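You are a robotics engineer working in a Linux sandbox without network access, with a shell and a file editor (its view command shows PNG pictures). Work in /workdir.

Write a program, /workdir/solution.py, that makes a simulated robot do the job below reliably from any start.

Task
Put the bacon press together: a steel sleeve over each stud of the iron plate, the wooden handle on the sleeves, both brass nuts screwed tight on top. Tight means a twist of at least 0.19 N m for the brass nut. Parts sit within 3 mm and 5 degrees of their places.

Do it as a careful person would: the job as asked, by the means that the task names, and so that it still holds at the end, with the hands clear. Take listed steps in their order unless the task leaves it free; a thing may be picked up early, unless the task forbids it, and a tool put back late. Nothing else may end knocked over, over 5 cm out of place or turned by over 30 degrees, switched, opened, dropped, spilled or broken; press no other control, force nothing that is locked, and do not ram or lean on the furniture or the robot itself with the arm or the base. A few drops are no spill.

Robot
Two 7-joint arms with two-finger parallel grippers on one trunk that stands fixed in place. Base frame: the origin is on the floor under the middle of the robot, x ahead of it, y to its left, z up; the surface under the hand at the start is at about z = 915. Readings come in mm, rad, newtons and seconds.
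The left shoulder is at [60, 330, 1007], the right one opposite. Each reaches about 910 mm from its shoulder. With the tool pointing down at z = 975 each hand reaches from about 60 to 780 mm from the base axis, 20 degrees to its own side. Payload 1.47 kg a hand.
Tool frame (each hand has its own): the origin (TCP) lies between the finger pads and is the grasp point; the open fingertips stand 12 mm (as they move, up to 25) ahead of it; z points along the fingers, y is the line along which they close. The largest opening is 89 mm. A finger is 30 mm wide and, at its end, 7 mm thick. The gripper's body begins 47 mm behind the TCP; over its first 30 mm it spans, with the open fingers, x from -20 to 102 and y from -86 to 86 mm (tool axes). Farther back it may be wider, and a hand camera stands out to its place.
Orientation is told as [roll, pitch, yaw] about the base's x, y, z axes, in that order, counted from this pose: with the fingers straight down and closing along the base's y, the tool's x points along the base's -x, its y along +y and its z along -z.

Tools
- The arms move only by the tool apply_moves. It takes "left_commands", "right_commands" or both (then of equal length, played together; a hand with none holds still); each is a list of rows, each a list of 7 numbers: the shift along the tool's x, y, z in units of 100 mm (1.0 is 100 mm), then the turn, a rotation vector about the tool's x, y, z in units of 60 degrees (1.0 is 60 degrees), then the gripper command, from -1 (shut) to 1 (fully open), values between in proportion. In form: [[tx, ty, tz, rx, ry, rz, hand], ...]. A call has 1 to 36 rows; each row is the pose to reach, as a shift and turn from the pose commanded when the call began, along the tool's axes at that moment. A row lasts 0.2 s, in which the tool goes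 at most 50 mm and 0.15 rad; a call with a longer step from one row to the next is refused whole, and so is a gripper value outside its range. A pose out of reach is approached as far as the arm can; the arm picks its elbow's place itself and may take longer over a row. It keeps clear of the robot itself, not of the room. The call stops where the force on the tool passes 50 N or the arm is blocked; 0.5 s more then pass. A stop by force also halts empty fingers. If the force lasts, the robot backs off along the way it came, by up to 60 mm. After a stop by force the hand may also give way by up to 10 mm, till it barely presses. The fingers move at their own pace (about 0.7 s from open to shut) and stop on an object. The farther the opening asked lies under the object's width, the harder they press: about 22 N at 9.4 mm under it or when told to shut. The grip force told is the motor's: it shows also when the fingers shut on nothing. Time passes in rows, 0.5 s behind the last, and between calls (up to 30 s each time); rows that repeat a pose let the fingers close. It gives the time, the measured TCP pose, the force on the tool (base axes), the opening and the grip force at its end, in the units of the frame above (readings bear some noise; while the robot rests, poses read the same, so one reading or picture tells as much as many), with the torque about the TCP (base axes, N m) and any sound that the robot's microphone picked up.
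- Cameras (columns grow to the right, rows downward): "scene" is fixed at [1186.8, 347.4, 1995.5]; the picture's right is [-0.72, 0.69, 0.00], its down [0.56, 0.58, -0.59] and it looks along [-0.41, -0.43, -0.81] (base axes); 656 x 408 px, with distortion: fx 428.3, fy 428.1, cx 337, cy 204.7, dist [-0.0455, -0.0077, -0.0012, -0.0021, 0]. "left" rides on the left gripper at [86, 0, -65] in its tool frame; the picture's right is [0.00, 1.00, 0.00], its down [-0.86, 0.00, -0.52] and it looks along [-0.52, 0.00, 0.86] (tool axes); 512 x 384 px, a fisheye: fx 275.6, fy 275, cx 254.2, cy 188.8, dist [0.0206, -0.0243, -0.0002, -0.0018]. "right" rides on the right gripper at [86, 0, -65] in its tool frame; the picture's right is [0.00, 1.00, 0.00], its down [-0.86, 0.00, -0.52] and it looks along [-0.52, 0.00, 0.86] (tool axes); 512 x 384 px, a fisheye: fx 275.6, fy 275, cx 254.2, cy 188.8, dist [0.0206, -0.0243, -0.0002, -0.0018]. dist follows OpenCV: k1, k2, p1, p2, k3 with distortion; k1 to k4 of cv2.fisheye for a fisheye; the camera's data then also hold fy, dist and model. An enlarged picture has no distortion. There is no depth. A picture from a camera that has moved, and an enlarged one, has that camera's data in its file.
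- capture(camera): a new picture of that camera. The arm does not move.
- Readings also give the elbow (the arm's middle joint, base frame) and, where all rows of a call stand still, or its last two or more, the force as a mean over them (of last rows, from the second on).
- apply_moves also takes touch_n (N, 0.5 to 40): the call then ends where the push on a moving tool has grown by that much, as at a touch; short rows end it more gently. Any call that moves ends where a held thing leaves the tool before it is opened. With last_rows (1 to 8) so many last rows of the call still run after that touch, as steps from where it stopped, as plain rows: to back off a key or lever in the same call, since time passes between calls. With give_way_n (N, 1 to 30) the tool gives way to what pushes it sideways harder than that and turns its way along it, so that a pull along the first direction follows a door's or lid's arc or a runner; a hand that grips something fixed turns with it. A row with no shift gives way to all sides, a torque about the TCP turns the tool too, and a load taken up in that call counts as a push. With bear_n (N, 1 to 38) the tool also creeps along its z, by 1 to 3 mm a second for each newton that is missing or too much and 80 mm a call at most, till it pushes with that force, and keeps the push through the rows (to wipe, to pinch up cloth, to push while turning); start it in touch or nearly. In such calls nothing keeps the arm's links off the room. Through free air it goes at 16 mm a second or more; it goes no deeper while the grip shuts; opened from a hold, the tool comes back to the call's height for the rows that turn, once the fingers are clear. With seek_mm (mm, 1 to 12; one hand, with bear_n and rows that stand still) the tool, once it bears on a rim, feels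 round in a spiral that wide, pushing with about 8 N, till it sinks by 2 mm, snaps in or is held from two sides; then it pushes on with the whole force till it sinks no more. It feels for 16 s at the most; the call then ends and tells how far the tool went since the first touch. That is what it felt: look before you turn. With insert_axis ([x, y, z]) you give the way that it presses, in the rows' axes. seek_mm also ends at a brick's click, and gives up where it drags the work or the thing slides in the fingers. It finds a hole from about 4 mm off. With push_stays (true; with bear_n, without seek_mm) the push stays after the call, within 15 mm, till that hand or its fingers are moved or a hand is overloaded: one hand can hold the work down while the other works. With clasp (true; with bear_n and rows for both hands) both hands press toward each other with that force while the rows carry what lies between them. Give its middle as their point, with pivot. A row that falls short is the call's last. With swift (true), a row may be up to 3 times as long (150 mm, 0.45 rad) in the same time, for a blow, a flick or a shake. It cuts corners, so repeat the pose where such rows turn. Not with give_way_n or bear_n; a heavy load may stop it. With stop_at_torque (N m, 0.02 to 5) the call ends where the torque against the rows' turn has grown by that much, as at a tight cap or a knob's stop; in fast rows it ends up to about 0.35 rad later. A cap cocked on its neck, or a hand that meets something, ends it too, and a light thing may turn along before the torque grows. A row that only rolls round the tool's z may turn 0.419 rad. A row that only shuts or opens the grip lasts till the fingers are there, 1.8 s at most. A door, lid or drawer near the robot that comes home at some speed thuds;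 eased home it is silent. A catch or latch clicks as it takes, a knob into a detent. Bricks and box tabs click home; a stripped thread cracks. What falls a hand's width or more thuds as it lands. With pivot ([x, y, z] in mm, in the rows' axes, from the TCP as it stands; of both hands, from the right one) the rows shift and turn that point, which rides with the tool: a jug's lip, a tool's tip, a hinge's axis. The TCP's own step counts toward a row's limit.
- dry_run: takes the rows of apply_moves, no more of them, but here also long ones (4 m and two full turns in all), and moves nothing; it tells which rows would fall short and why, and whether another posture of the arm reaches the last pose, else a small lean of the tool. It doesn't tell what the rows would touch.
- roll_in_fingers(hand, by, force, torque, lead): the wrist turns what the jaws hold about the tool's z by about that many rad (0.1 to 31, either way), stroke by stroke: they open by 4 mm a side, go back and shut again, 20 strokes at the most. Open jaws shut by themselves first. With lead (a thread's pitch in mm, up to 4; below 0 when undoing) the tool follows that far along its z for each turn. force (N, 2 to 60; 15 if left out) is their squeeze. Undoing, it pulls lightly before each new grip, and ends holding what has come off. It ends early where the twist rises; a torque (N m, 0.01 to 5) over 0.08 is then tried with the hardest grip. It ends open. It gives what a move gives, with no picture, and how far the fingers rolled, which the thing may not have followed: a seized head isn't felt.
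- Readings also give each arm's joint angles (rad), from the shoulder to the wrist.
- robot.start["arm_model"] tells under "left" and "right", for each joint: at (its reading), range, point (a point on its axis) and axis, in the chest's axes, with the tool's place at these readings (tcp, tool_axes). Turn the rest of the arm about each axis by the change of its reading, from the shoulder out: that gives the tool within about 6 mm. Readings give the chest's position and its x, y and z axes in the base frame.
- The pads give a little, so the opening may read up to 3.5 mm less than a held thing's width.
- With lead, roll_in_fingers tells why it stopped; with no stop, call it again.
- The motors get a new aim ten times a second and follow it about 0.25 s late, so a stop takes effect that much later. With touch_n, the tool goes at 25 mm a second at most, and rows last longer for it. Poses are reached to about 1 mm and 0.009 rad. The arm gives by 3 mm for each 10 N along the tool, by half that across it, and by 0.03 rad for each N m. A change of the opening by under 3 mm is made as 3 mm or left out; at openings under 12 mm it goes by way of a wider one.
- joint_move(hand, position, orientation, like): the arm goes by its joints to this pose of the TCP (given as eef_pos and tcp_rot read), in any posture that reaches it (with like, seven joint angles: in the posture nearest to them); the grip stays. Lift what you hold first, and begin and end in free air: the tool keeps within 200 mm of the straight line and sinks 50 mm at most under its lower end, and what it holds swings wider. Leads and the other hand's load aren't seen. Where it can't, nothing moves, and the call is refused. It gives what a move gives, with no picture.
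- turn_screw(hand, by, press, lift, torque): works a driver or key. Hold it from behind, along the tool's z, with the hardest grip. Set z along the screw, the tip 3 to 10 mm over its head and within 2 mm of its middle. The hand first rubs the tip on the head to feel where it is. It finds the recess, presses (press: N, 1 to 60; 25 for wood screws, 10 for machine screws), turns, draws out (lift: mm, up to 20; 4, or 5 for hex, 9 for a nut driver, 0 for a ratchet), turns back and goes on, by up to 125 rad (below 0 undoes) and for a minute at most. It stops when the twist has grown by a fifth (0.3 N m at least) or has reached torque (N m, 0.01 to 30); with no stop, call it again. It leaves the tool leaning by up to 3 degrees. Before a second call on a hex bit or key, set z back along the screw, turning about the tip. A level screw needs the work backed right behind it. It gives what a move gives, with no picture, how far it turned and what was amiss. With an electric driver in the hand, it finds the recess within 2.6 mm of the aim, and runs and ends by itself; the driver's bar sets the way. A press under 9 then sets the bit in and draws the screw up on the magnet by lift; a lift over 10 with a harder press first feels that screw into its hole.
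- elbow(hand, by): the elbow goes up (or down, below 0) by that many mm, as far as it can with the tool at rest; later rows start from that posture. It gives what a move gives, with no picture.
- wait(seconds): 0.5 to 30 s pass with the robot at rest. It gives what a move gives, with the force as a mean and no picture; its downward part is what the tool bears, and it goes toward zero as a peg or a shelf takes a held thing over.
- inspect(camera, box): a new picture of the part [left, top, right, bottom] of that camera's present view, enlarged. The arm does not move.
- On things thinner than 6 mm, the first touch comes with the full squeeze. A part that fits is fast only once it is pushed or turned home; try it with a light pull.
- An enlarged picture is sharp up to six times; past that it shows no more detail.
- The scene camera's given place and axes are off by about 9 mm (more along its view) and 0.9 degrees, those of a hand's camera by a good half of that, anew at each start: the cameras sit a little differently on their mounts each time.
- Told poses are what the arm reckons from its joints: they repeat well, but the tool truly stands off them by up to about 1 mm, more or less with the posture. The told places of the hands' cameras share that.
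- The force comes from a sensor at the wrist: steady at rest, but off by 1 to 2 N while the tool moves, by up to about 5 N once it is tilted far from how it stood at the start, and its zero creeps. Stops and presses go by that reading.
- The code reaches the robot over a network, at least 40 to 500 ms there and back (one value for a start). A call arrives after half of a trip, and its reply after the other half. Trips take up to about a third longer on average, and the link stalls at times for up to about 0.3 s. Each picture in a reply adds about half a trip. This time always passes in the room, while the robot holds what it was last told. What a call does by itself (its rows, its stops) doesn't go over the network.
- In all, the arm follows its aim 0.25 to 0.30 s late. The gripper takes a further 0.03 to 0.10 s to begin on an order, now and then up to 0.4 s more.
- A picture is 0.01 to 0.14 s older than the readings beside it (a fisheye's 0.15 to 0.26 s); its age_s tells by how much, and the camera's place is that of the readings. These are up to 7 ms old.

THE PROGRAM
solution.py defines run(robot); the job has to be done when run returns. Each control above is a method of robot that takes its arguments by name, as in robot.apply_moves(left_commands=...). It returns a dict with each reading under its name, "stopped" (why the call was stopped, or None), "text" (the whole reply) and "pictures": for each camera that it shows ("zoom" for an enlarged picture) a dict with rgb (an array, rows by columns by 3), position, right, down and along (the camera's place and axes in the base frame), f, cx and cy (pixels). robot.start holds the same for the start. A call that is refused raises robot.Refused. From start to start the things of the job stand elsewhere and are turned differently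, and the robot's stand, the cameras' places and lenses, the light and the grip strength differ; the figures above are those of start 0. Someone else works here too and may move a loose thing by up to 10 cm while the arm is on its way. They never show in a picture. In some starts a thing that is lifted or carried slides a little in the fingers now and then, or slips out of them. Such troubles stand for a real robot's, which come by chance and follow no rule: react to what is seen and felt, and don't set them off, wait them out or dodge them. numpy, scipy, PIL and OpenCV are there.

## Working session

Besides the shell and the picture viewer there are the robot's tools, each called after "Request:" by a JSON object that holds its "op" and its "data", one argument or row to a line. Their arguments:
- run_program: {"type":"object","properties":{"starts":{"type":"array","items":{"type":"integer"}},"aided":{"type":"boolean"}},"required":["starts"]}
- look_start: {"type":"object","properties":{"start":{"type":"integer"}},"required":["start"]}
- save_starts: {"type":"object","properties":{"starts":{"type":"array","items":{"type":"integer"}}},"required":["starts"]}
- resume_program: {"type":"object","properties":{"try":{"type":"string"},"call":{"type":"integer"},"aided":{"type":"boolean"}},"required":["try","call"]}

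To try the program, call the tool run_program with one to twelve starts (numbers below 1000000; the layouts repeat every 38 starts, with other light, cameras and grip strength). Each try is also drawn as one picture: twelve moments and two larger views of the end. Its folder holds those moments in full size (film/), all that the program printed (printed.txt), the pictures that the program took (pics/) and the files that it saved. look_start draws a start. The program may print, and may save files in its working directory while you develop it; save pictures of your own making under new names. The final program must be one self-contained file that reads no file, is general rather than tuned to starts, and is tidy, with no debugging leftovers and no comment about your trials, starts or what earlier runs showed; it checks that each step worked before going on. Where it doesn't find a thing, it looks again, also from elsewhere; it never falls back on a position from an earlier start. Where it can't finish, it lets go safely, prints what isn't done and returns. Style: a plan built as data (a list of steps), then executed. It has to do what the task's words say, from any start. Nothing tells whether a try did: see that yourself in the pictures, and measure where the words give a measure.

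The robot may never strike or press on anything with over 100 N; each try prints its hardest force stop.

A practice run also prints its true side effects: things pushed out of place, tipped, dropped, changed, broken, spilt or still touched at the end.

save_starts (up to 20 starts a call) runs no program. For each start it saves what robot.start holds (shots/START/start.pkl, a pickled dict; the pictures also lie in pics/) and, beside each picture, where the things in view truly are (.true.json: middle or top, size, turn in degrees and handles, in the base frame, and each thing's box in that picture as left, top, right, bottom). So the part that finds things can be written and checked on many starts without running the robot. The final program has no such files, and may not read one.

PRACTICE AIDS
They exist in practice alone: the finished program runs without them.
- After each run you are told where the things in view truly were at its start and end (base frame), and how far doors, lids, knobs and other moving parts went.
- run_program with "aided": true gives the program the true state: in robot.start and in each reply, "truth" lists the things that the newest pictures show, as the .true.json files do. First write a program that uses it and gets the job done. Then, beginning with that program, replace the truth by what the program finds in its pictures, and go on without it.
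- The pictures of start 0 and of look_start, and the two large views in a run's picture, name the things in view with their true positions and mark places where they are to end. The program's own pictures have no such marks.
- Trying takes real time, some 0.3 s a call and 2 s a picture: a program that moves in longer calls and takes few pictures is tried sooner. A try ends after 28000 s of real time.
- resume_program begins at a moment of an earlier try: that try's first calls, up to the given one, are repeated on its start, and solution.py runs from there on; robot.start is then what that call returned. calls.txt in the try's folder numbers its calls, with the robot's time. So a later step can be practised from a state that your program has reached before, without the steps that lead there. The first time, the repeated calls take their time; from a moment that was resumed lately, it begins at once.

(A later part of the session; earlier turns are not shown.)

View /tmp/a.png

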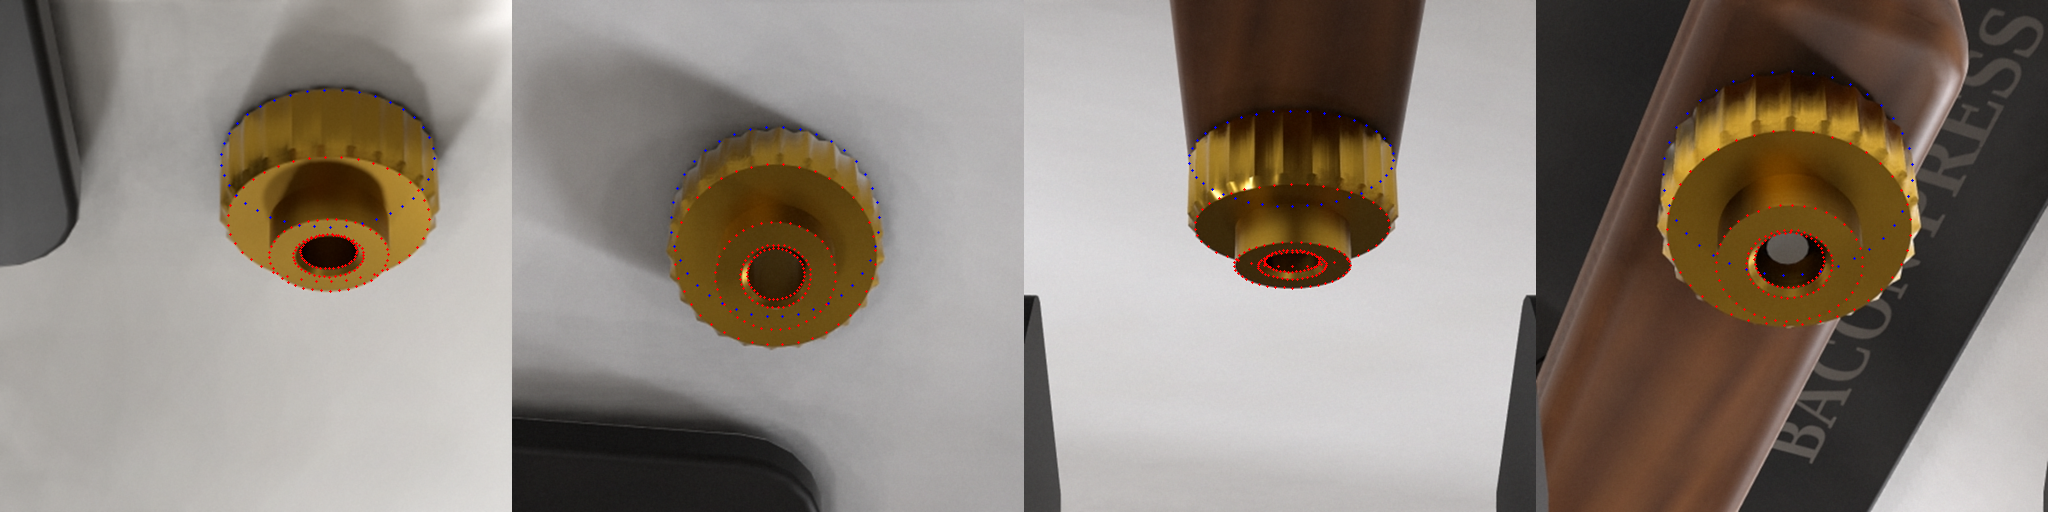

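```bash
cd /workdir; wc -l src/*.py; cat src/a_base.py
```

```text
  187 src/a_base.py
  199 src/b_see.py
  271 src/c_hand.py
  476 src/d_job.py
 1133 total
"""Put the bacon press together: a sleeve on each stud, the handle on the sleeves, both nuts tight.

Lengths are in mm and angles in degrees unless a name or a robot call says otherwise.
"""
from dataclasses import dataclass, replace
from typing import Callable

import cv2
import numpy as np
from scipy.optimize import least_squares, minimize
from scipy.spatial.transform import Rotation

UP = np.array([0.0, 0.0, 1.0])
DOWN = np.diag([-1.0, 1.0, -1.0])
COUNTER = 915.0
STUD_TIP = COUNTER + 77.0
STUD_OFFSET = 45.0
HANDLE_TOP = COUNTER + 65.0
CLEAR = STUD_TIP + 14.0
FINGERTIP = 25.5
THREAD_PITCH = 1.0
ELBOW_UP = [0.4, -0.3, 0.0, 1.8, 0.0, 1.7, -1.2]
FAINT, SURE = 0.6, 0.8


class Mishap(Exception):
    """A step did not turn out as meant and may be tried again."""


# Geometry

def unit(vector):
    return vector / np.linalg.norm(vector)


def turn(vector):
    return Rotation.from_rotvec(vector).as_matrix()


def yawed(degrees):
    return turn(UP * np.radians(degrees))


def wrap(degrees):
    return (degrees + 180.0) % 360.0 - 180.0


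def bearing(vector):
    return np.degrees(np.arctan2(vector[1], vector[0]))


def apart(a, b):
    return np.hypot(a[0] - b[0], a[1] - b[1])


def tool_axes(heading, lean=0.0):
    """Tool axes for a heading about the vertical and a lean that lifts the camera's side."""
    return Rotation.from_euler("yz", [lean, heading], degrees=True).as_matrix() @ DOWN


# Outlines: rows of a point and a tangent, about a thing's middle, for an eye at a given place

def ring(radius, centre, count, start=0.0, sweep=360.0):
    angle = np.radians(start + sweep * (np.arange(count) + 0.5) / count)
    out = np.c_[np.cos(angle), np.sin(angle), 0 * angle]
    return np.c_[centre + radius * out, np.cross(UP, out)]


def line(first, last, count):
    return np.c_[np.linspace(first, last, count), np.tile(unit(np.subtract(last, first)), (count, 1))]


def flanks(radius, top, bottom, eye, count):
    side = yawed(bearing(eye))[:, 1] * radius
    return np.vstack([line(s + UP * top, s + UP * bottom, count) for s in (side, -side)])


def slab(length, width, height, corner, fillet, eye):
    """Silhouette of a block with round corners and edges."""
    x, y, pieces = length / 2 - corner, width / 2 - corner, []
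    for quarter, (a, b) in enumerate([(1, 1), (-1, 1), (-1, -1), (1, -1)]):
        pieces.append(ring(corner, (a * x, b * y, 0), 4, 90.0 * quarter, 90.0))
    for s in (1, -1):
        pieces.append(line([s * x, s * width / 2, 0], [-s * x, s * width / 2, 0], 18))
        pieces.append(line([s * length / 2, -s * y, 0], [s * length / 2, s * y, 0], int(18 * y / x) + 2))
    points, tangents = np.hsplit(np.vstack(pieces), 2)
    out = np.cross(tangents, UP)
    slant = np.arctan2(((eye - points) * out).sum(1), eye[2])[:, None]
    drop = np.sign(slant) * (height / 2 - fillet) + fillet * np.sin(slant)
    return np.c_[points + out * fillet * (np.cos(slant) - 1) - UP * drop, tangents]


def sleeve_outline(eye):
    rise = np.degrees(np.arctan2(eye[2] - 18.0, np.hypot(eye[0], eye[1])))
    count = 20 if rise > 25.0 else 8
    pieces = [ring(8.62, UP * 18.0, 2 * count)]
    if rise > 12.0:
        pieces += [ring(4.12, UP * 18.0, count), ring(3.33, UP * 17.35, count)]
    if rise < 75.0:
        pieces += [flanks(9.0, 16.0, -16.0, eye, 10), ring(9.0, UP * -17.5, 14, bearing(eye) - 80.0, 160.0)]
    return np.vstack(pieces)


def nut_outline(eye):
    rise = np.degrees(np.arctan2(eye[2] - 7.5, np.hypot(eye[0], eye[1])))
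    if rise > 25.0:
        return np.vstack([ring(11.93, UP * 7.5, 44), ring(3.39, UP * 7.5, 26)])
    return np.vstack([ring(11.93, UP * 7.5, 20, bearing(eye) + 90.0, 180.0), flanks(12.7, 6.0, -6.0, eye, 8),
                      ring(11.93, UP * -7.5, 20, bearing(eye) - 90.0, 180.0)])


def handle_outline(eye):
    holes = [ring(3.55, (s * STUD_OFFSET, 0, 9.0), 26) for s in (1, -1)]
    return np.vstack(holes + [slab(135.4, 28.3, 18.0, 8.9, 2.2, eye)])


def plate_outline(eye):
    return slab(177.0, 111.0, 8.0, 13.7, 3.0, eye)


def stud_outline(eye):
    return np.vstack([ring(1.96, 0 * UP, 24), flanks(3.04, -2.0, -11.0, eye, 8),
                      ring(3.04, UP * -1.5, 12, bearing(eye) + 90.0, 180.0),
                      ring(3.04, UP * -11.65, 12, bearing(eye) - 90.0, 180.0)])


@dataclass(frozen=True)
class Kind:
    name: str
    outline: Callable
    length: float
    width: float
    height: float
    count: int = 1
    seat: float = 0.0
    bite: float = 0.0

    @property
    def round(self):
        return self.length == self.width


PLATE = Kind("plate", plate_outline, 177.0, 111.0, 8.0)
STUD = Kind("stud", stud_outline, 6.0, 6.0, 24.0)
SLEEVE = Kind("sleeve", sleeve_outline, 18.0, 18.0, 36.0, count=2, seat=COUNTER + 29.0, bite=20.0)
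HANDLE = Kind("handle", handle_outline, 135.4, 28.0, 18.0, count=1, seat=COUNTER + 56.0, bite=15.5)
NUT = Kind("nut", nut_outline, 26.0, 26.0, 15.0, count=2, seat=COUNTER + 78.0, bite=12.5)
PARTS = (HANDLE, NUT, SLEEVE)


@dataclass(frozen=True, eq=False)
class Thing:
    """A thing's middle and axes (z along its hole), and how well a picture bore out its outline.

    The score is the mean over the whole outline, the support the mean over its weaker half.
    """
    kind: Kind
    centre: np.ndarray
    axes: np.ndarray
    score: float = 0.0
    support: float = 0.0

    @property
    def upright(self):
        return abs(self.axes[2, 2]) > 0.7

    @property
    def depth(self):
        """How far its underside lies below its middle."""
        return (self.kind.height if self.upright else self.kind.width) / 2

    @property
    def credible(self):
        """Whether it shows all round; a fallen part has to show better, since any corner looks like half of one."""
        return self.score > SURE and self.support > (0.3 if self.upright else 0.5)

    def at(self, height):
        return replace(self, centre=np.r_[self.centre[:2], height])

    def cloud(self):
        """Points that fill its shape."""
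        kind = self.kind
        spans = [np.linspace(-s / 2, s / 2, int(s / 9) + 2) for s in (kind.length, kind.width, kind.height)]
        points = np.stack(np.meshgrid(*spans), -1).reshape(-1, 3)
        if kind.round:
            points[:, :2] *= kind.width / 2 / np.maximum(np.hypot(points[:, :1], points[:, 1:2]), kind.width / 2)
        return self.centre + points @ self.axes.T
```

```bash
cd /workdir; cat src/b_see.py
```

```text
# Seeing

def sample(image, pixels):
    pixels = pixels.astype(np.float32)
    return cv2.remap(image, pixels[..., 0], pixels[..., 1], cv2.INTER_LINEAR)


def shift(direction, span):
    """A freedom for View.fit: a twist that moves an outline by about 1 mm, and how far to search."""
    return np.r_[direction, 0.0, 0.0, 0.0], span


def spin(axis, radius, degrees):
    return np.r_[0.0, 0.0, 0.0, axis / radius], np.radians(degrees) * radius


def level(kind, span, degrees=0.0):
    """Freedoms of a thing that stands on a level surface."""
    shifts = [shift([1.0, 0.0, 0.0], span), shift([0.0, 1.0, 0.0], span)]
    return shifts if kind.round else shifts + [spin(UP, kind.length / 2.5, degrees)]


class View:
    """A picture together with the corrected place of its camera."""

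    def __init__(self, picture, fix):
        self.lens, self.rgb, self.slopes = picture, picture["rgb"], {}
        self.correct(fix)

    def correct(self, fix):
        told = np.array([self.lens[key] for key in ("right", "down", "along")]).T
        self.place, self.axes = self.lens["position"] + told @ fix[:3], told @ turn(fix[3:])
        return self

    def project(self, points):
        return pixels_of((points - self.place) @ self.axes, self.lens)

    def scale(self, point):
        return self.lens["f"] / np.linalg.norm(point - self.place)

    def nearer(self, thing, rise):
        """The freedom along the line of sight, by so much height either way."""
        way = (self.place - thing.centre) / max(thing.kind.length, thing.kind.height)
        return shift(way, rise / abs(way[2]))

    def slid_to(self, thing, height):
        """The thing, moved along the line of sight until its middle is at a height."""
        sight = thing.centre + UP * thing.depth / 2 - self.place
        return replace(thing, centre=thing.centre + sight * (height - thing.centre[2]) / sight[2])

    def hides(self, points, point):
        """Whether any of some points lies on the line of sight through a point."""
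        offsets, sight = points - self.place, unit(point - self.place)
        return (np.linalg.norm(offsets - np.outer(offsets @ sight, sight), axis=1) < 7.0).any()

    def edges(self, blur):
        """Structure tensor of the picture at a blur in pixels, and the level of its grain."""
        if blur not in self.slopes:
            image = cv2.GaussianBlur(np.log(self.rgb.astype(np.float32) + 20.0), (0, 0), blur)
            gx, gy = cv2.Sobel(image, -1, 1, 0), cv2.Sobel(image, -1, 0, 1)
            tensor = np.dstack([(gx * gx).sum(2), (gx * gy).sum(2), (gy * gy).sum(2)])
            grain = np.sqrt(np.median(tensor[..., 0] + tensor[..., 2]))
            self.slopes[blur] = tensor, 1.5 * grain + 0.03 / blur
        return self.slopes[blur]

    def agreement(self, points, tangents, blur):
        """How well the picture's edges run along a line at each of its points (0: not at all)."""
        tensor, grain = self.edges(blur)
        pixels = self.project(points)
        way = self.project(points + 0.05 * tangents) - pixels
        x, y = np.moveaxis(way / (np.linalg.norm(way, axis=-1, keepdims=True) + 1e-9), -1, 0)
        xx, xy, yy = np.moveaxis(sample(tensor, pixels), -1, 0)
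        along = np.maximum(xx * x * x + 2 * xy * x * y + yy * y * y, 0.0)
        across = np.maximum(xx + yy - along, 0.0)
        return np.log((np.sqrt(across) + grain) / (np.sqrt(along) + grain))

    def fit(self, thing, freedoms, coarse, starts=10):
        """The thing, moved within its freedoms to where its outline best lies on the picture's edges."""
        outline = thing.kind.outline((self.place - thing.centre) @ thing.axes)
        points, tangents = outline[:, :3] @ thing.axes.T, outline[:, 3:] @ thing.axes.T
        twists, spans = (np.array(column) for column in zip(*freedoms))
        scale = self.scale(thing.centre)

        def scores(amounts, blur):
            moves = np.atleast_2d(amounts) @ twists
            back = turn(-moves[:, 3:])
            return self.agreement(thing.centre + moves[:, None, :3] + points @ back, tangents @ back, blur)

        def cost(amounts, blur):
            return np.maximum(np.abs(amounts) - spans - step, 0.0).sum() - scores(amounts, blur).mean()

        def refined(amounts, blurs):
            for blur in blurs:
                simplex = amounts + np.vstack([0 * amounts, np.eye(len(amounts)) * blur / scale])
                options = dict(initial_simplex=simplex, xatol=0.03, fatol=2e-3)
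                amounts = minimize(cost, amounts, args=(blur,), method="Nelder-Mead", options=options).x
            return amounts

        step = max(coarse, 1.0 / scale)
        blurs = sorted({round(max(scale * mm, 1.0), 1) for mm in (0.7 * coarse, 0.3 * coarse, 0.1)}, reverse=True)
        grid = np.meshgrid(*[step * np.arange(-(span // step), span // step + 1) for span in spans])
        grid = np.stack(grid, -1).reshape(-1, len(spans))
        batches = np.array_split(grid, len(grid) // 1000 + 1)
        order = np.argsort(np.concatenate([-scores(batch, blurs[0]).mean(1) for batch in batches]))
        ends = [refined(grid[index], blurs[-2:] if rank else blurs) for rank, index in enumerate(order[:starts])]
        best = min(ends, key=lambda amounts: cost(amounts, blurs[-1]))
        move, ranked = best @ twists, np.sort(scores(best, blurs[-1])[0])
        return Thing(thing.kind, thing.centre + move[:3], turn(move[3:]) @ thing.axes,
                     ranked.mean(), ranked[:len(ranked) // 2].mean())

    def recognise(self, guess, floors, span, coarse):
        """The best fit of a part near the line of sight to a guess, on a floor between two heights."""
        def fit_as(axes, freedoms, coarse, starts):
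            thing = replace(guess, axes=axes)
            thing = self.slid_to(thing, np.mean(floors) + thing.depth)
            depth = [self.nearer(thing, np.ptp(floors) / 2)] if np.ptp(floors) else []
            return self.fit(thing, level(guess.kind, span, 7.0) + freedoms + depth, coarse, starts if depth else 1)

        fits = [fit_as(guess.axes, [], coarse, 10)]
        if guess.kind.round and fits[0].support < SURE:
            for yaw in bearing(self.place - guess.centre) + np.arange(-82.5, 90.0, 15.0):
                fits.append(fit_as(yawed(yaw) @ turn([0.0, np.pi / 2, 0.0]), [spin(UP, 15.0, 4.0)], 1.5 * coarse, 2))
        return max(fits, key=lambda thing: thing.support + 0.3 * thing.score)


def pixels_of(local, lens):
    flat, depth = local[..., :2], local[..., 2:]
    if lens.get("model") == "fisheye":
        off = np.linalg.norm(flat, axis=-1, keepdims=True) + 1e-9
        angle = np.minimum(np.arctan2(off, depth), 1.35)
        flat = flat / off * angle * np.polyval(np.r_[lens["dist"][::-1], 1.0], angle ** 2)
    else:
        flat = flat / np.maximum(depth, 1.0)
    return flat * [lens["f"], lens.get("fy", lens["f"])] + [lens["cx"], lens["cy"]]


class Chart:
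    """The counter from above, drawn from one picture, with the places where a part may lie."""
    PITCH = 2.0
    GROUND = np.stack(np.broadcast_arrays(np.arange(160.0, 900.0, PITCH)[:, None],
                                          np.arange(-600.0, 600.0, PITCH), COUNTER + 10.0), -1)

    def __init__(self, view, seen):
        colour = np.log(sample(view.rgb, view.project(self.GROUND)).astype(np.float32) + 8.0)
        light = colour.mean(2)
        low, high = np.percentile(light[seen], [70, 92])
        colour -= np.median(colour[seen & (light >= low) & (light <= high)], axis=0)
        self.light = colour.mean(2)
        red, green, blue = np.moveaxis(colour, -1, 0)
        yellow = (green - blue > 0.56) & (red - green < 0.62 * (green - blue))
        self.masks = {NUT: seen & yellow, HANDLE: seen & (red - blue > 0.36) & ~yellow,
                      PLATE: seen & (self.light < -0.9) & (red - blue < 0.3)}
        white = self.shrunk(seen & (self.light > -0.55) & (red - blue < 0.25), 8.0)
        hull = np.zeros(seen.shape, np.uint8)
        if white.any():
            cv2.fillConvexPoly(hull, cv2.convexHull(cv2.findNonZero(white.astype(np.uint8))), 1)
        near = np.linalg.norm(self.GROUND[..., :2] - view.place[:2], axis=-1) < 420.0
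        self.searched = self.shrunk(seen, 8.0) & near & ~self.shrunk(hull == 0, 25.0)
        self.counter = self.GROUND[~self.shrunk(hull == 0, 8.0)]
        self.bare = white & near & (np.hypot(*np.gradient(cv2.GaussianBlur(self.light, (0, 0), 1.0))) < 0.035)

    @classmethod
    def shrunk(cls, mask, distance):
        return cv2.distanceTransform(mask.astype(np.uint8), cv2.DIST_L2, 5) * cls.PITCH > distance

    def on_counter(self, thing):
        return (apart(self.counter.T, thing.centre) < self.PITCH).any()

    def peaks(self, response, least, radius):
        """Cells where a response peaks, strongest first."""
        size = 2 * int(radius / self.PITCH) + 1
        top = response >= cv2.dilate(response, np.ones((size, size)))
        kept = []
        for cell in sorted(map(tuple, np.argwhere(top & self.searched & (response > least))), key=response.item)[::-1]:
            if all(apart(cell, other) * self.PITCH > radius for other in kept):
                kept.append(cell)
        return kept

    def patches(self, kind):
        """Guesses for a kind of thing from its colour and size."""
        reach = int((kind.length / 2 + 30.0) / self.PITCH)
        offsets = np.moveaxis(np.mgrid[-reach:reach + 1, -reach:reach + 1], 0, -1) * self.PITCH
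        yaws, responses = [0.0] if kind.round else np.arange(0.0, 180.0, 6.0), []
        for yaw in yaws:
            beyond = (np.abs(offsets @ yawed(yaw)[:2, :2]) - [kind.length / 2, kind.width / 2]).max(-1)
            inside, around = beyond < -2.0, (beyond > 6.0) & (beyond < 16.0)
            kernel = (inside / inside.sum() - 1.5 * around / around.sum()).astype(np.float32)
            responses.append(cv2.filter2D(self.masks[kind].astype(np.float32), -1, kernel))
        best = np.argmax(responses, axis=0)
        cells = self.peaks(np.max(responses, axis=0), 0.2 if kind.round else 0.4, kind.length * 0.8)
        return [Thing(kind, self.GROUND[cell], yawed(yaws[best[cell]])) for cell in cells[:kind.count + 2]]

    def specks(self):
        """Guesses for a sleeve, which has no colour of its own: small things, plainest first."""
        corners = cv2.cornerMinEigenVal(cv2.GaussianBlur(self.light, (0, 0), 0.8), 7)
        cells = self.peaks(np.sqrt(np.maximum(corners, 0.0)), 0.012, 18.0)
        return [Thing(SLEEVE, self.GROUND[cell], np.eye(3)) for cell in cells]
```

```bash
cd /workdir; cat src/c_hand.py
```

```text
# Moving

class Hand:
    """One arm with its gripper and camera."""

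    def __init__(self, robot, side):
        self.robot, self.side = robot, side
        self.sign = 1.0 if side == "left" else -1.0
        self.shoulder = np.array([60.0, 330.0 * self.sign, 1007.0])
        self.home = np.array([250.0, 420.0 * self.sign, 1170.0])
        self.perch = np.array([390.0, 190.0 * self.sign, 1170.0])
        self.grip, self.held, self.fix, self.bias = 1.0, None, np.zeros(6), np.zeros(3)
        self.read(robot.start)
        self.lens = robot.start["pictures"][side]
        told = View(self.lens, self.fix)
        self.mount, self.mount_axes = (told.place - self.tcp) @ self.axes, self.axes.T @ told.axes

    def read(self, reply):
        self.tcp = reply[self.side + "_eef_pos"] + self.bias
        self.axes = Rotation.from_euler("xyz", reply[self.side + "_tcp_rot"]).as_matrix() @ DOWN
        self.width = reply[self.side + "_grip_width"]
        self.force = np.array(reply[self.side + "_ft_force"], float)  #D
        self.torque = np.array(reply[self.side + "_torque"], float)  #D
        self.squeeze = reply[self.side + "_finger_force"]  #D
        self.joints = np.array(reply[self.side + "_joint angles"])  #D
        self.wrist = np.degrees(reply[self.side + "_joint angles"][6])
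        return reply

    def align(self, stands):
        """Split the camera's told offsets from the TCP into its place on the hand and a bias of the readings."""
        factors = np.vstack([np.c_[axes, np.eye(3)[:, :2]] for axes, _ in stands])
        solved = np.linalg.lstsq(factors, np.concatenate([offset for _, offset in stands]), rcond=None)[0]
        self.mount, self.bias = solved[:3], np.r_[solved[3:], 0.0]

    @property
    def heading(self):
        return bearing(self.axes[:, 1]) - 90.0

    def azimuth(self, point):
        return bearing(point - self.shoulder)

    def wrist_at(self, tcp, axes):
        """About where the last joint would stand in a pose."""
        return self.sign * wrap(bearing(axes[:, 1]) + 90.0 - self.azimuth(tcp))

    def slack(self, tcp, axes):
        """How much farther the arm could stretch in a pose; below 0 the pose is out of reach."""
        to_wrist = tcp - 247.0 * axes[:, 2] - self.shoulder
        along = to_wrist @ axes[:, 2]
        return 648.8 - np.hypot(along, np.linalg.norm(to_wrist - along * axes[:, 2]) - 76.0)

    def strain(self, poses):
        """A cost for a set of poses that grows near the arm's limits."""
        slack = min(self.slack(*pose) for pose in poses)
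        wrist = max(abs(self.wrist_at(*pose)) for pose in poses)
        if slack < 2.0 or wrist > 148.0:
            return np.inf
        return max(0.0, 35.0 - slack) / 12.0 + (wrist / 130.0) ** 4

    def drawn_in(self, tcp, axes):
        """The nearest place toward the shoulder that is within easy reach."""
        inward = yawed(self.azimuth(tcp))[:, 0] * -5.0
        for _ in range(80):
            if self.slack(tcp, axes) > 6.0:
                break
            tcp = tcp + inward
        return tcp

    def rows(self, rows, **options):
        commands = [[float(value) for value in (*row, self.grip)] for row in rows]
        reply = self.read(self.robot.apply_moves(**{self.side + "_commands": commands}, **options))
        note('   mv', self.side[0], len(rows), options, self.tcp, 'w', self.width, self.squeeze, 'F', self.force, 'T', self.torque, 'J', self.joints, reply['stopped'])  #D
        if self.held and self.width < self.held.kind.width - 6.0:
            name, self.held = self.held.kind.name, None
            raise Mishap(f"the {name} slipped out of the {self.side} hand")
        return reply["stopped"]

    def move(self, tcp, axes=None, opening=None, step=40.0, rest=1, **options):
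        """Go straight to a pose; tells why the move was stopped, if it was."""
        if opening is not None:
            self.grip = np.clip(opening / 44.5 - 1.0, -1.0, 1.0)
        way = (tcp - self.tcp) @ self.axes
        swing = np.zeros(3) if axes is None else Rotation.from_matrix(self.axes.T @ axes).as_rotvec()
        count = int(np.clip(np.ceil(max(np.linalg.norm(way) / step, np.linalg.norm(swing) / 0.13)), 1, 36 - rest))
        last = np.r_[way / 100.0, swing / np.radians(60.0)]
        return self.rows([last * min(row / count, 1.0) for row in range(1, count + rest + 1)], **options)

    def go(self, tcp, axes, **options):
        """Go through free air to a pose, turning the way that the wrist allows."""
        wrist = self.wrist + wrap(self.wrist_at(self.tcp, self.axes) - self.wrist)
        swing = self.sign * (self.wrist_at(tcp, axes) - wrist) + wrap(self.azimuth(tcp) - self.azimuth(self.tcp))
        legs = int(abs(swing) // 140.0) + 1
        for left in range(legs, 1, -1):
            if self.move(self.tcp + (tcp - self.tcp) / left, yawed(swing / legs) @ self.axes, rest=0, **options):
                raise Mishap(f"the {self.side} arm was stopped on its way")
        for _ in range(2):
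            if self.move(tcp, axes, **options):
                raise Mishap(f"the {self.side} arm was stopped on its way")
            if np.linalg.norm(self.tcp - tcp) < 4.0 and np.abs(self.axes - axes).max() < 0.04:
                return
        raise Mishap(f"the {self.side} arm fell short of a pose")

    def settle(self, tcp, axes):
        """Go to a pose nearby and take out what is left of the arm's error."""
        self.go(tcp, axes, step=15.0)
        for _ in range(3):
            if apart(self.tcp, tcp) < 0.45 and np.abs(self.axes - axes).max() < 0.006:
                break
            self.move(tcp, axes)

    def set_opening(self, opening):
        self.move(self.tcp, opening=opening, rest=4)

    def backed_off(self, tcp, axes):
        """The place behind a pose, along the tool, where the fingers pass over the studs."""
        lowest = tcp[2] + FINGERTIP * axes[2, 2] - 15.0 * abs(axes[2, 0])
        return tcp + axes[:, 2] * min(0.0, (CLEAR + 4.0 - lowest) / axes[2, 2])

    def withdraw(self):
        clear = self.backed_off(self.tcp, self.axes)
        if np.linalg.norm(clear - self.tcp) > 2.0:
            self.move(self.drawn_in(clear, self.axes), step=10.0)

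    def get_ready(self):
        """Rise to the perch and bring the elbow up, so that every joint has room for the next reach."""
        self.withdraw()
        if self.move(self.perch) or self.tcp[2] < CLEAR + 80.0:
            raise Mishap(f"the {self.side} arm cannot rise")
        self.read(self.robot.joint_move(hand=self.side, position=self.perch.tolist(),
                                        orientation=[0.0, 0.0, self.sign * np.pi / 2], like=ELBOW_UP))
        note('   ready', self.tcp, self.joints)  #D

    def park(self):
        if np.linalg.norm(self.tcp - self.home) > 10.0:
            self.get_ready()
            self.go(self.home, self.axes)

    def view_of(self, picture):
        """The view in a picture of this hand's camera, which also tells best where the hand has come to rest."""
        told = View(picture, np.zeros(6))
        self.axes = told.axes @ self.mount_axes.T
        self.tcp = told.place - self.axes @ self.mount
        return told.correct(self.fix)

    def capture(self):
        return self.view_of(self.robot.capture(camera=self.side)["pictures"][self.side])

    def camera(self):
        place, axes = self.tcp + self.axes @ self.mount, self.axes @ self.mount_axes
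        return place + axes @ self.fix[:3], axes @ turn(self.fix[3:])

    def look(self, thing, margin):
        """An enlarged picture of a thing and a margin round it."""
        place, axes = self.camera()
        pixels = pixels_of((thing.cloud() - place) @ axes, self.lens)
        size = np.array(self.lens["rgb"].shape[1::-1]) - 1
        half = np.ptp(pixels, axis=0).max() / 2 + margin * self.lens["f"] / np.linalg.norm(thing.centre - place)
        half = int(np.clip(half, 36, size.min() // 2))
        middle = np.clip((pixels.min(0) + pixels.max(0)) / 2, half, size - half).astype(int)
        reply = self.robot.inspect(camera=self.side, box=[int(edge) for edge in (*(middle - half), *(middle + half))])
        return self.view_of(reply["pictures"]["zoom"])

    def sees(self, points):
        """Which points are in the camera's picture and not behind the shut fingers."""
        place, axes = self.camera()
        middle = np.array(self.lens["rgb"].shape[1::-1]) / 2
        off = pixels_of((points - place) @ axes, self.lens) - middle
        framed = (np.abs(off) < middle - 4.0).all(-1) & (np.linalg.norm(off, axis=-1) < self.lens["f"])
        eye, sight = (place - self.tcp) @ self.axes, (points - place) @ self.axes
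        share = (17.0 - eye[0]) / np.minimum(sight[..., 0], -1e-6)
        y, z = eye[1] + share * sight[..., 1], eye[2] + share * sight[..., 2]
        hidden = (share < 1.0) & (z < 29.0) & (np.abs(y) < np.interp(z, [-36, -14, 12, 14], [90, 24, 20, 11]))
        return framed & ~hidden

    def take(self, thing):
        self.held = replace(thing, centre=(thing.centre - self.tcp) @ self.axes, axes=self.axes.T @ thing.axes)

    def load(self):
        """The held part in the base frame."""
        return replace(self.held, centre=self.tcp + self.axes @ self.held.centre, axes=self.axes @ self.held.axes)

    def raise_load(self):
        self.move(self.tcp + carried(self.load()).centre - self.load().centre, step=10.0)

    def release(self):
        kind, self.held = self.held.kind, None
        self.set_opening(opening_for(kind))
        self.withdraw()

    def rolling_pose(self, nut, heading):
        """Fingertips round a nut and just above the handle, tipped outward no more than the arm's reach needs."""
        for tip in np.radians(np.arange(7.0)):
            axes = turn(-tip * yawed(self.azimuth(nut.centre))[:, 1]) @ tool_axes(heading)
            tcp = nut.at(HANDLE_TOP + 5.0 + 27.0 * tip).centre - FINGERTIP * axes[:, 2]
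            if self.slack(tcp, axes) > 8.0:
                break
        return tcp, axes

    def roll(self, nut, angle, twist):
        """Roll a nut in the fingers by up to so many rad; tells whether the wrist felt the twist in N m."""
        self.settle(*self.rolling_pose(nut, self.heading))
        reply = self.read(self.robot.roll_in_fingers(hand=self.side, by=angle, lead=THREAD_PITCH, torque=twist))
        note(' roll', angle, twist, self.tcp - nut.centre, reply[self.side + '_tcp_rot'], reply.get('fingers rolled'), reply.get('strokes'), reply['stopped'])  #D
        return "torque asked" in (reply["stopped"] or "")


# Choosing grips

@dataclass(frozen=True, eq=False)
class Grip:
    """A tool pose that takes a part, and the part as it then lies in the tool's frame."""
    tcp: np.ndarray
    axes: np.ndarray
    held: Thing
    lean: float


def pose_for(held, target):
    """The tool pose that brings a held part to a target."""
    axes = target.axes @ held.axes.T
    return target.centre - axes @ held.centre, axes


def carried(thing):
    """The thing at the height where it passes over the studs."""
    return thing.at(max(CLEAR + thing.depth, thing.centre[2]))


def grip_on(part, heading, lean):
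    kind, axes, slope = part.kind, tool_axes(heading, lean), np.sin(np.radians(abs(lean)))
    if part.upright:
        touch, final_lean = -0.2 * lean, lean
        rise = max(kind.height / 2 - kind.bite, 2.5 + (15.0 + touch) * slope - kind.height / 2)
    else:
        touch, final_lean = np.sign(lean) * ((kind.width / 2 - 2.0) / slope - 15.0), lean - 90.0 * np.sign(lean)
        rise = 0.0
    tcp = part.centre + UP * rise - axes @ [touch, 0.0, FINGERTIP]
    return Grip(tcp, axes, Thing(kind, (part.centre - tcp) @ axes, tool_axes(0.0, final_lean).T), lean)


def grips_on(part):
    if not part.upright:
        headings, leans = bearing(part.axes[:, 2]) + np.array([0.0, 180.0]), (-28.0, 62.0)
    elif part.kind.round:
        headings, leans = np.arange(0.0, 360.0, 15.0), (0.0, 10.0, 20.0, 30.0)
    else:
        headings, leans = bearing(part.axes[:, 0]) + np.array([0.0, 180.0]), (0.0, 10.0, 20.0, 30.0)
    return [grip_on(part, heading, lean) for heading in headings for lean in leans]


def opening_for(kind):
    return kind.width + 18.0


def clearance(tcp, axes, opening, points):
    """Least distance between the gripper and some points."""
    gap = opening / 2
    boxes = np.array([[-15, 15, gap + 8, 3, 26], [-15, 15, gap + 18, -20, 3], [-20, 20, gap + 42, -77, -20],
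                      [20, 102, 35, -95, -47], [-45, 45, 66, -250, -77]])
    x, y, z = ((points - tcp) @ axes).T[:, :, None]
    beyond = [np.maximum(boxes[:, 0] - x, x - boxes[:, 1]), np.abs(y) - boxes[:, 2],
              np.maximum(boxes[:, 3] - z, z - boxes[:, 4])]
    return np.linalg.norm(np.maximum(beyond, 0.0), axis=0).min()


def crowding(tcp, axes, kind, obstacles):
    """A cost that grows as the open gripper comes near other things."""
    room = clearance(tcp, axes, opening_for(kind), obstacles)
    return max(0.0, 16.0 - room) / 3.0 + (0.0 if room > 2.0 else 20.0)
```

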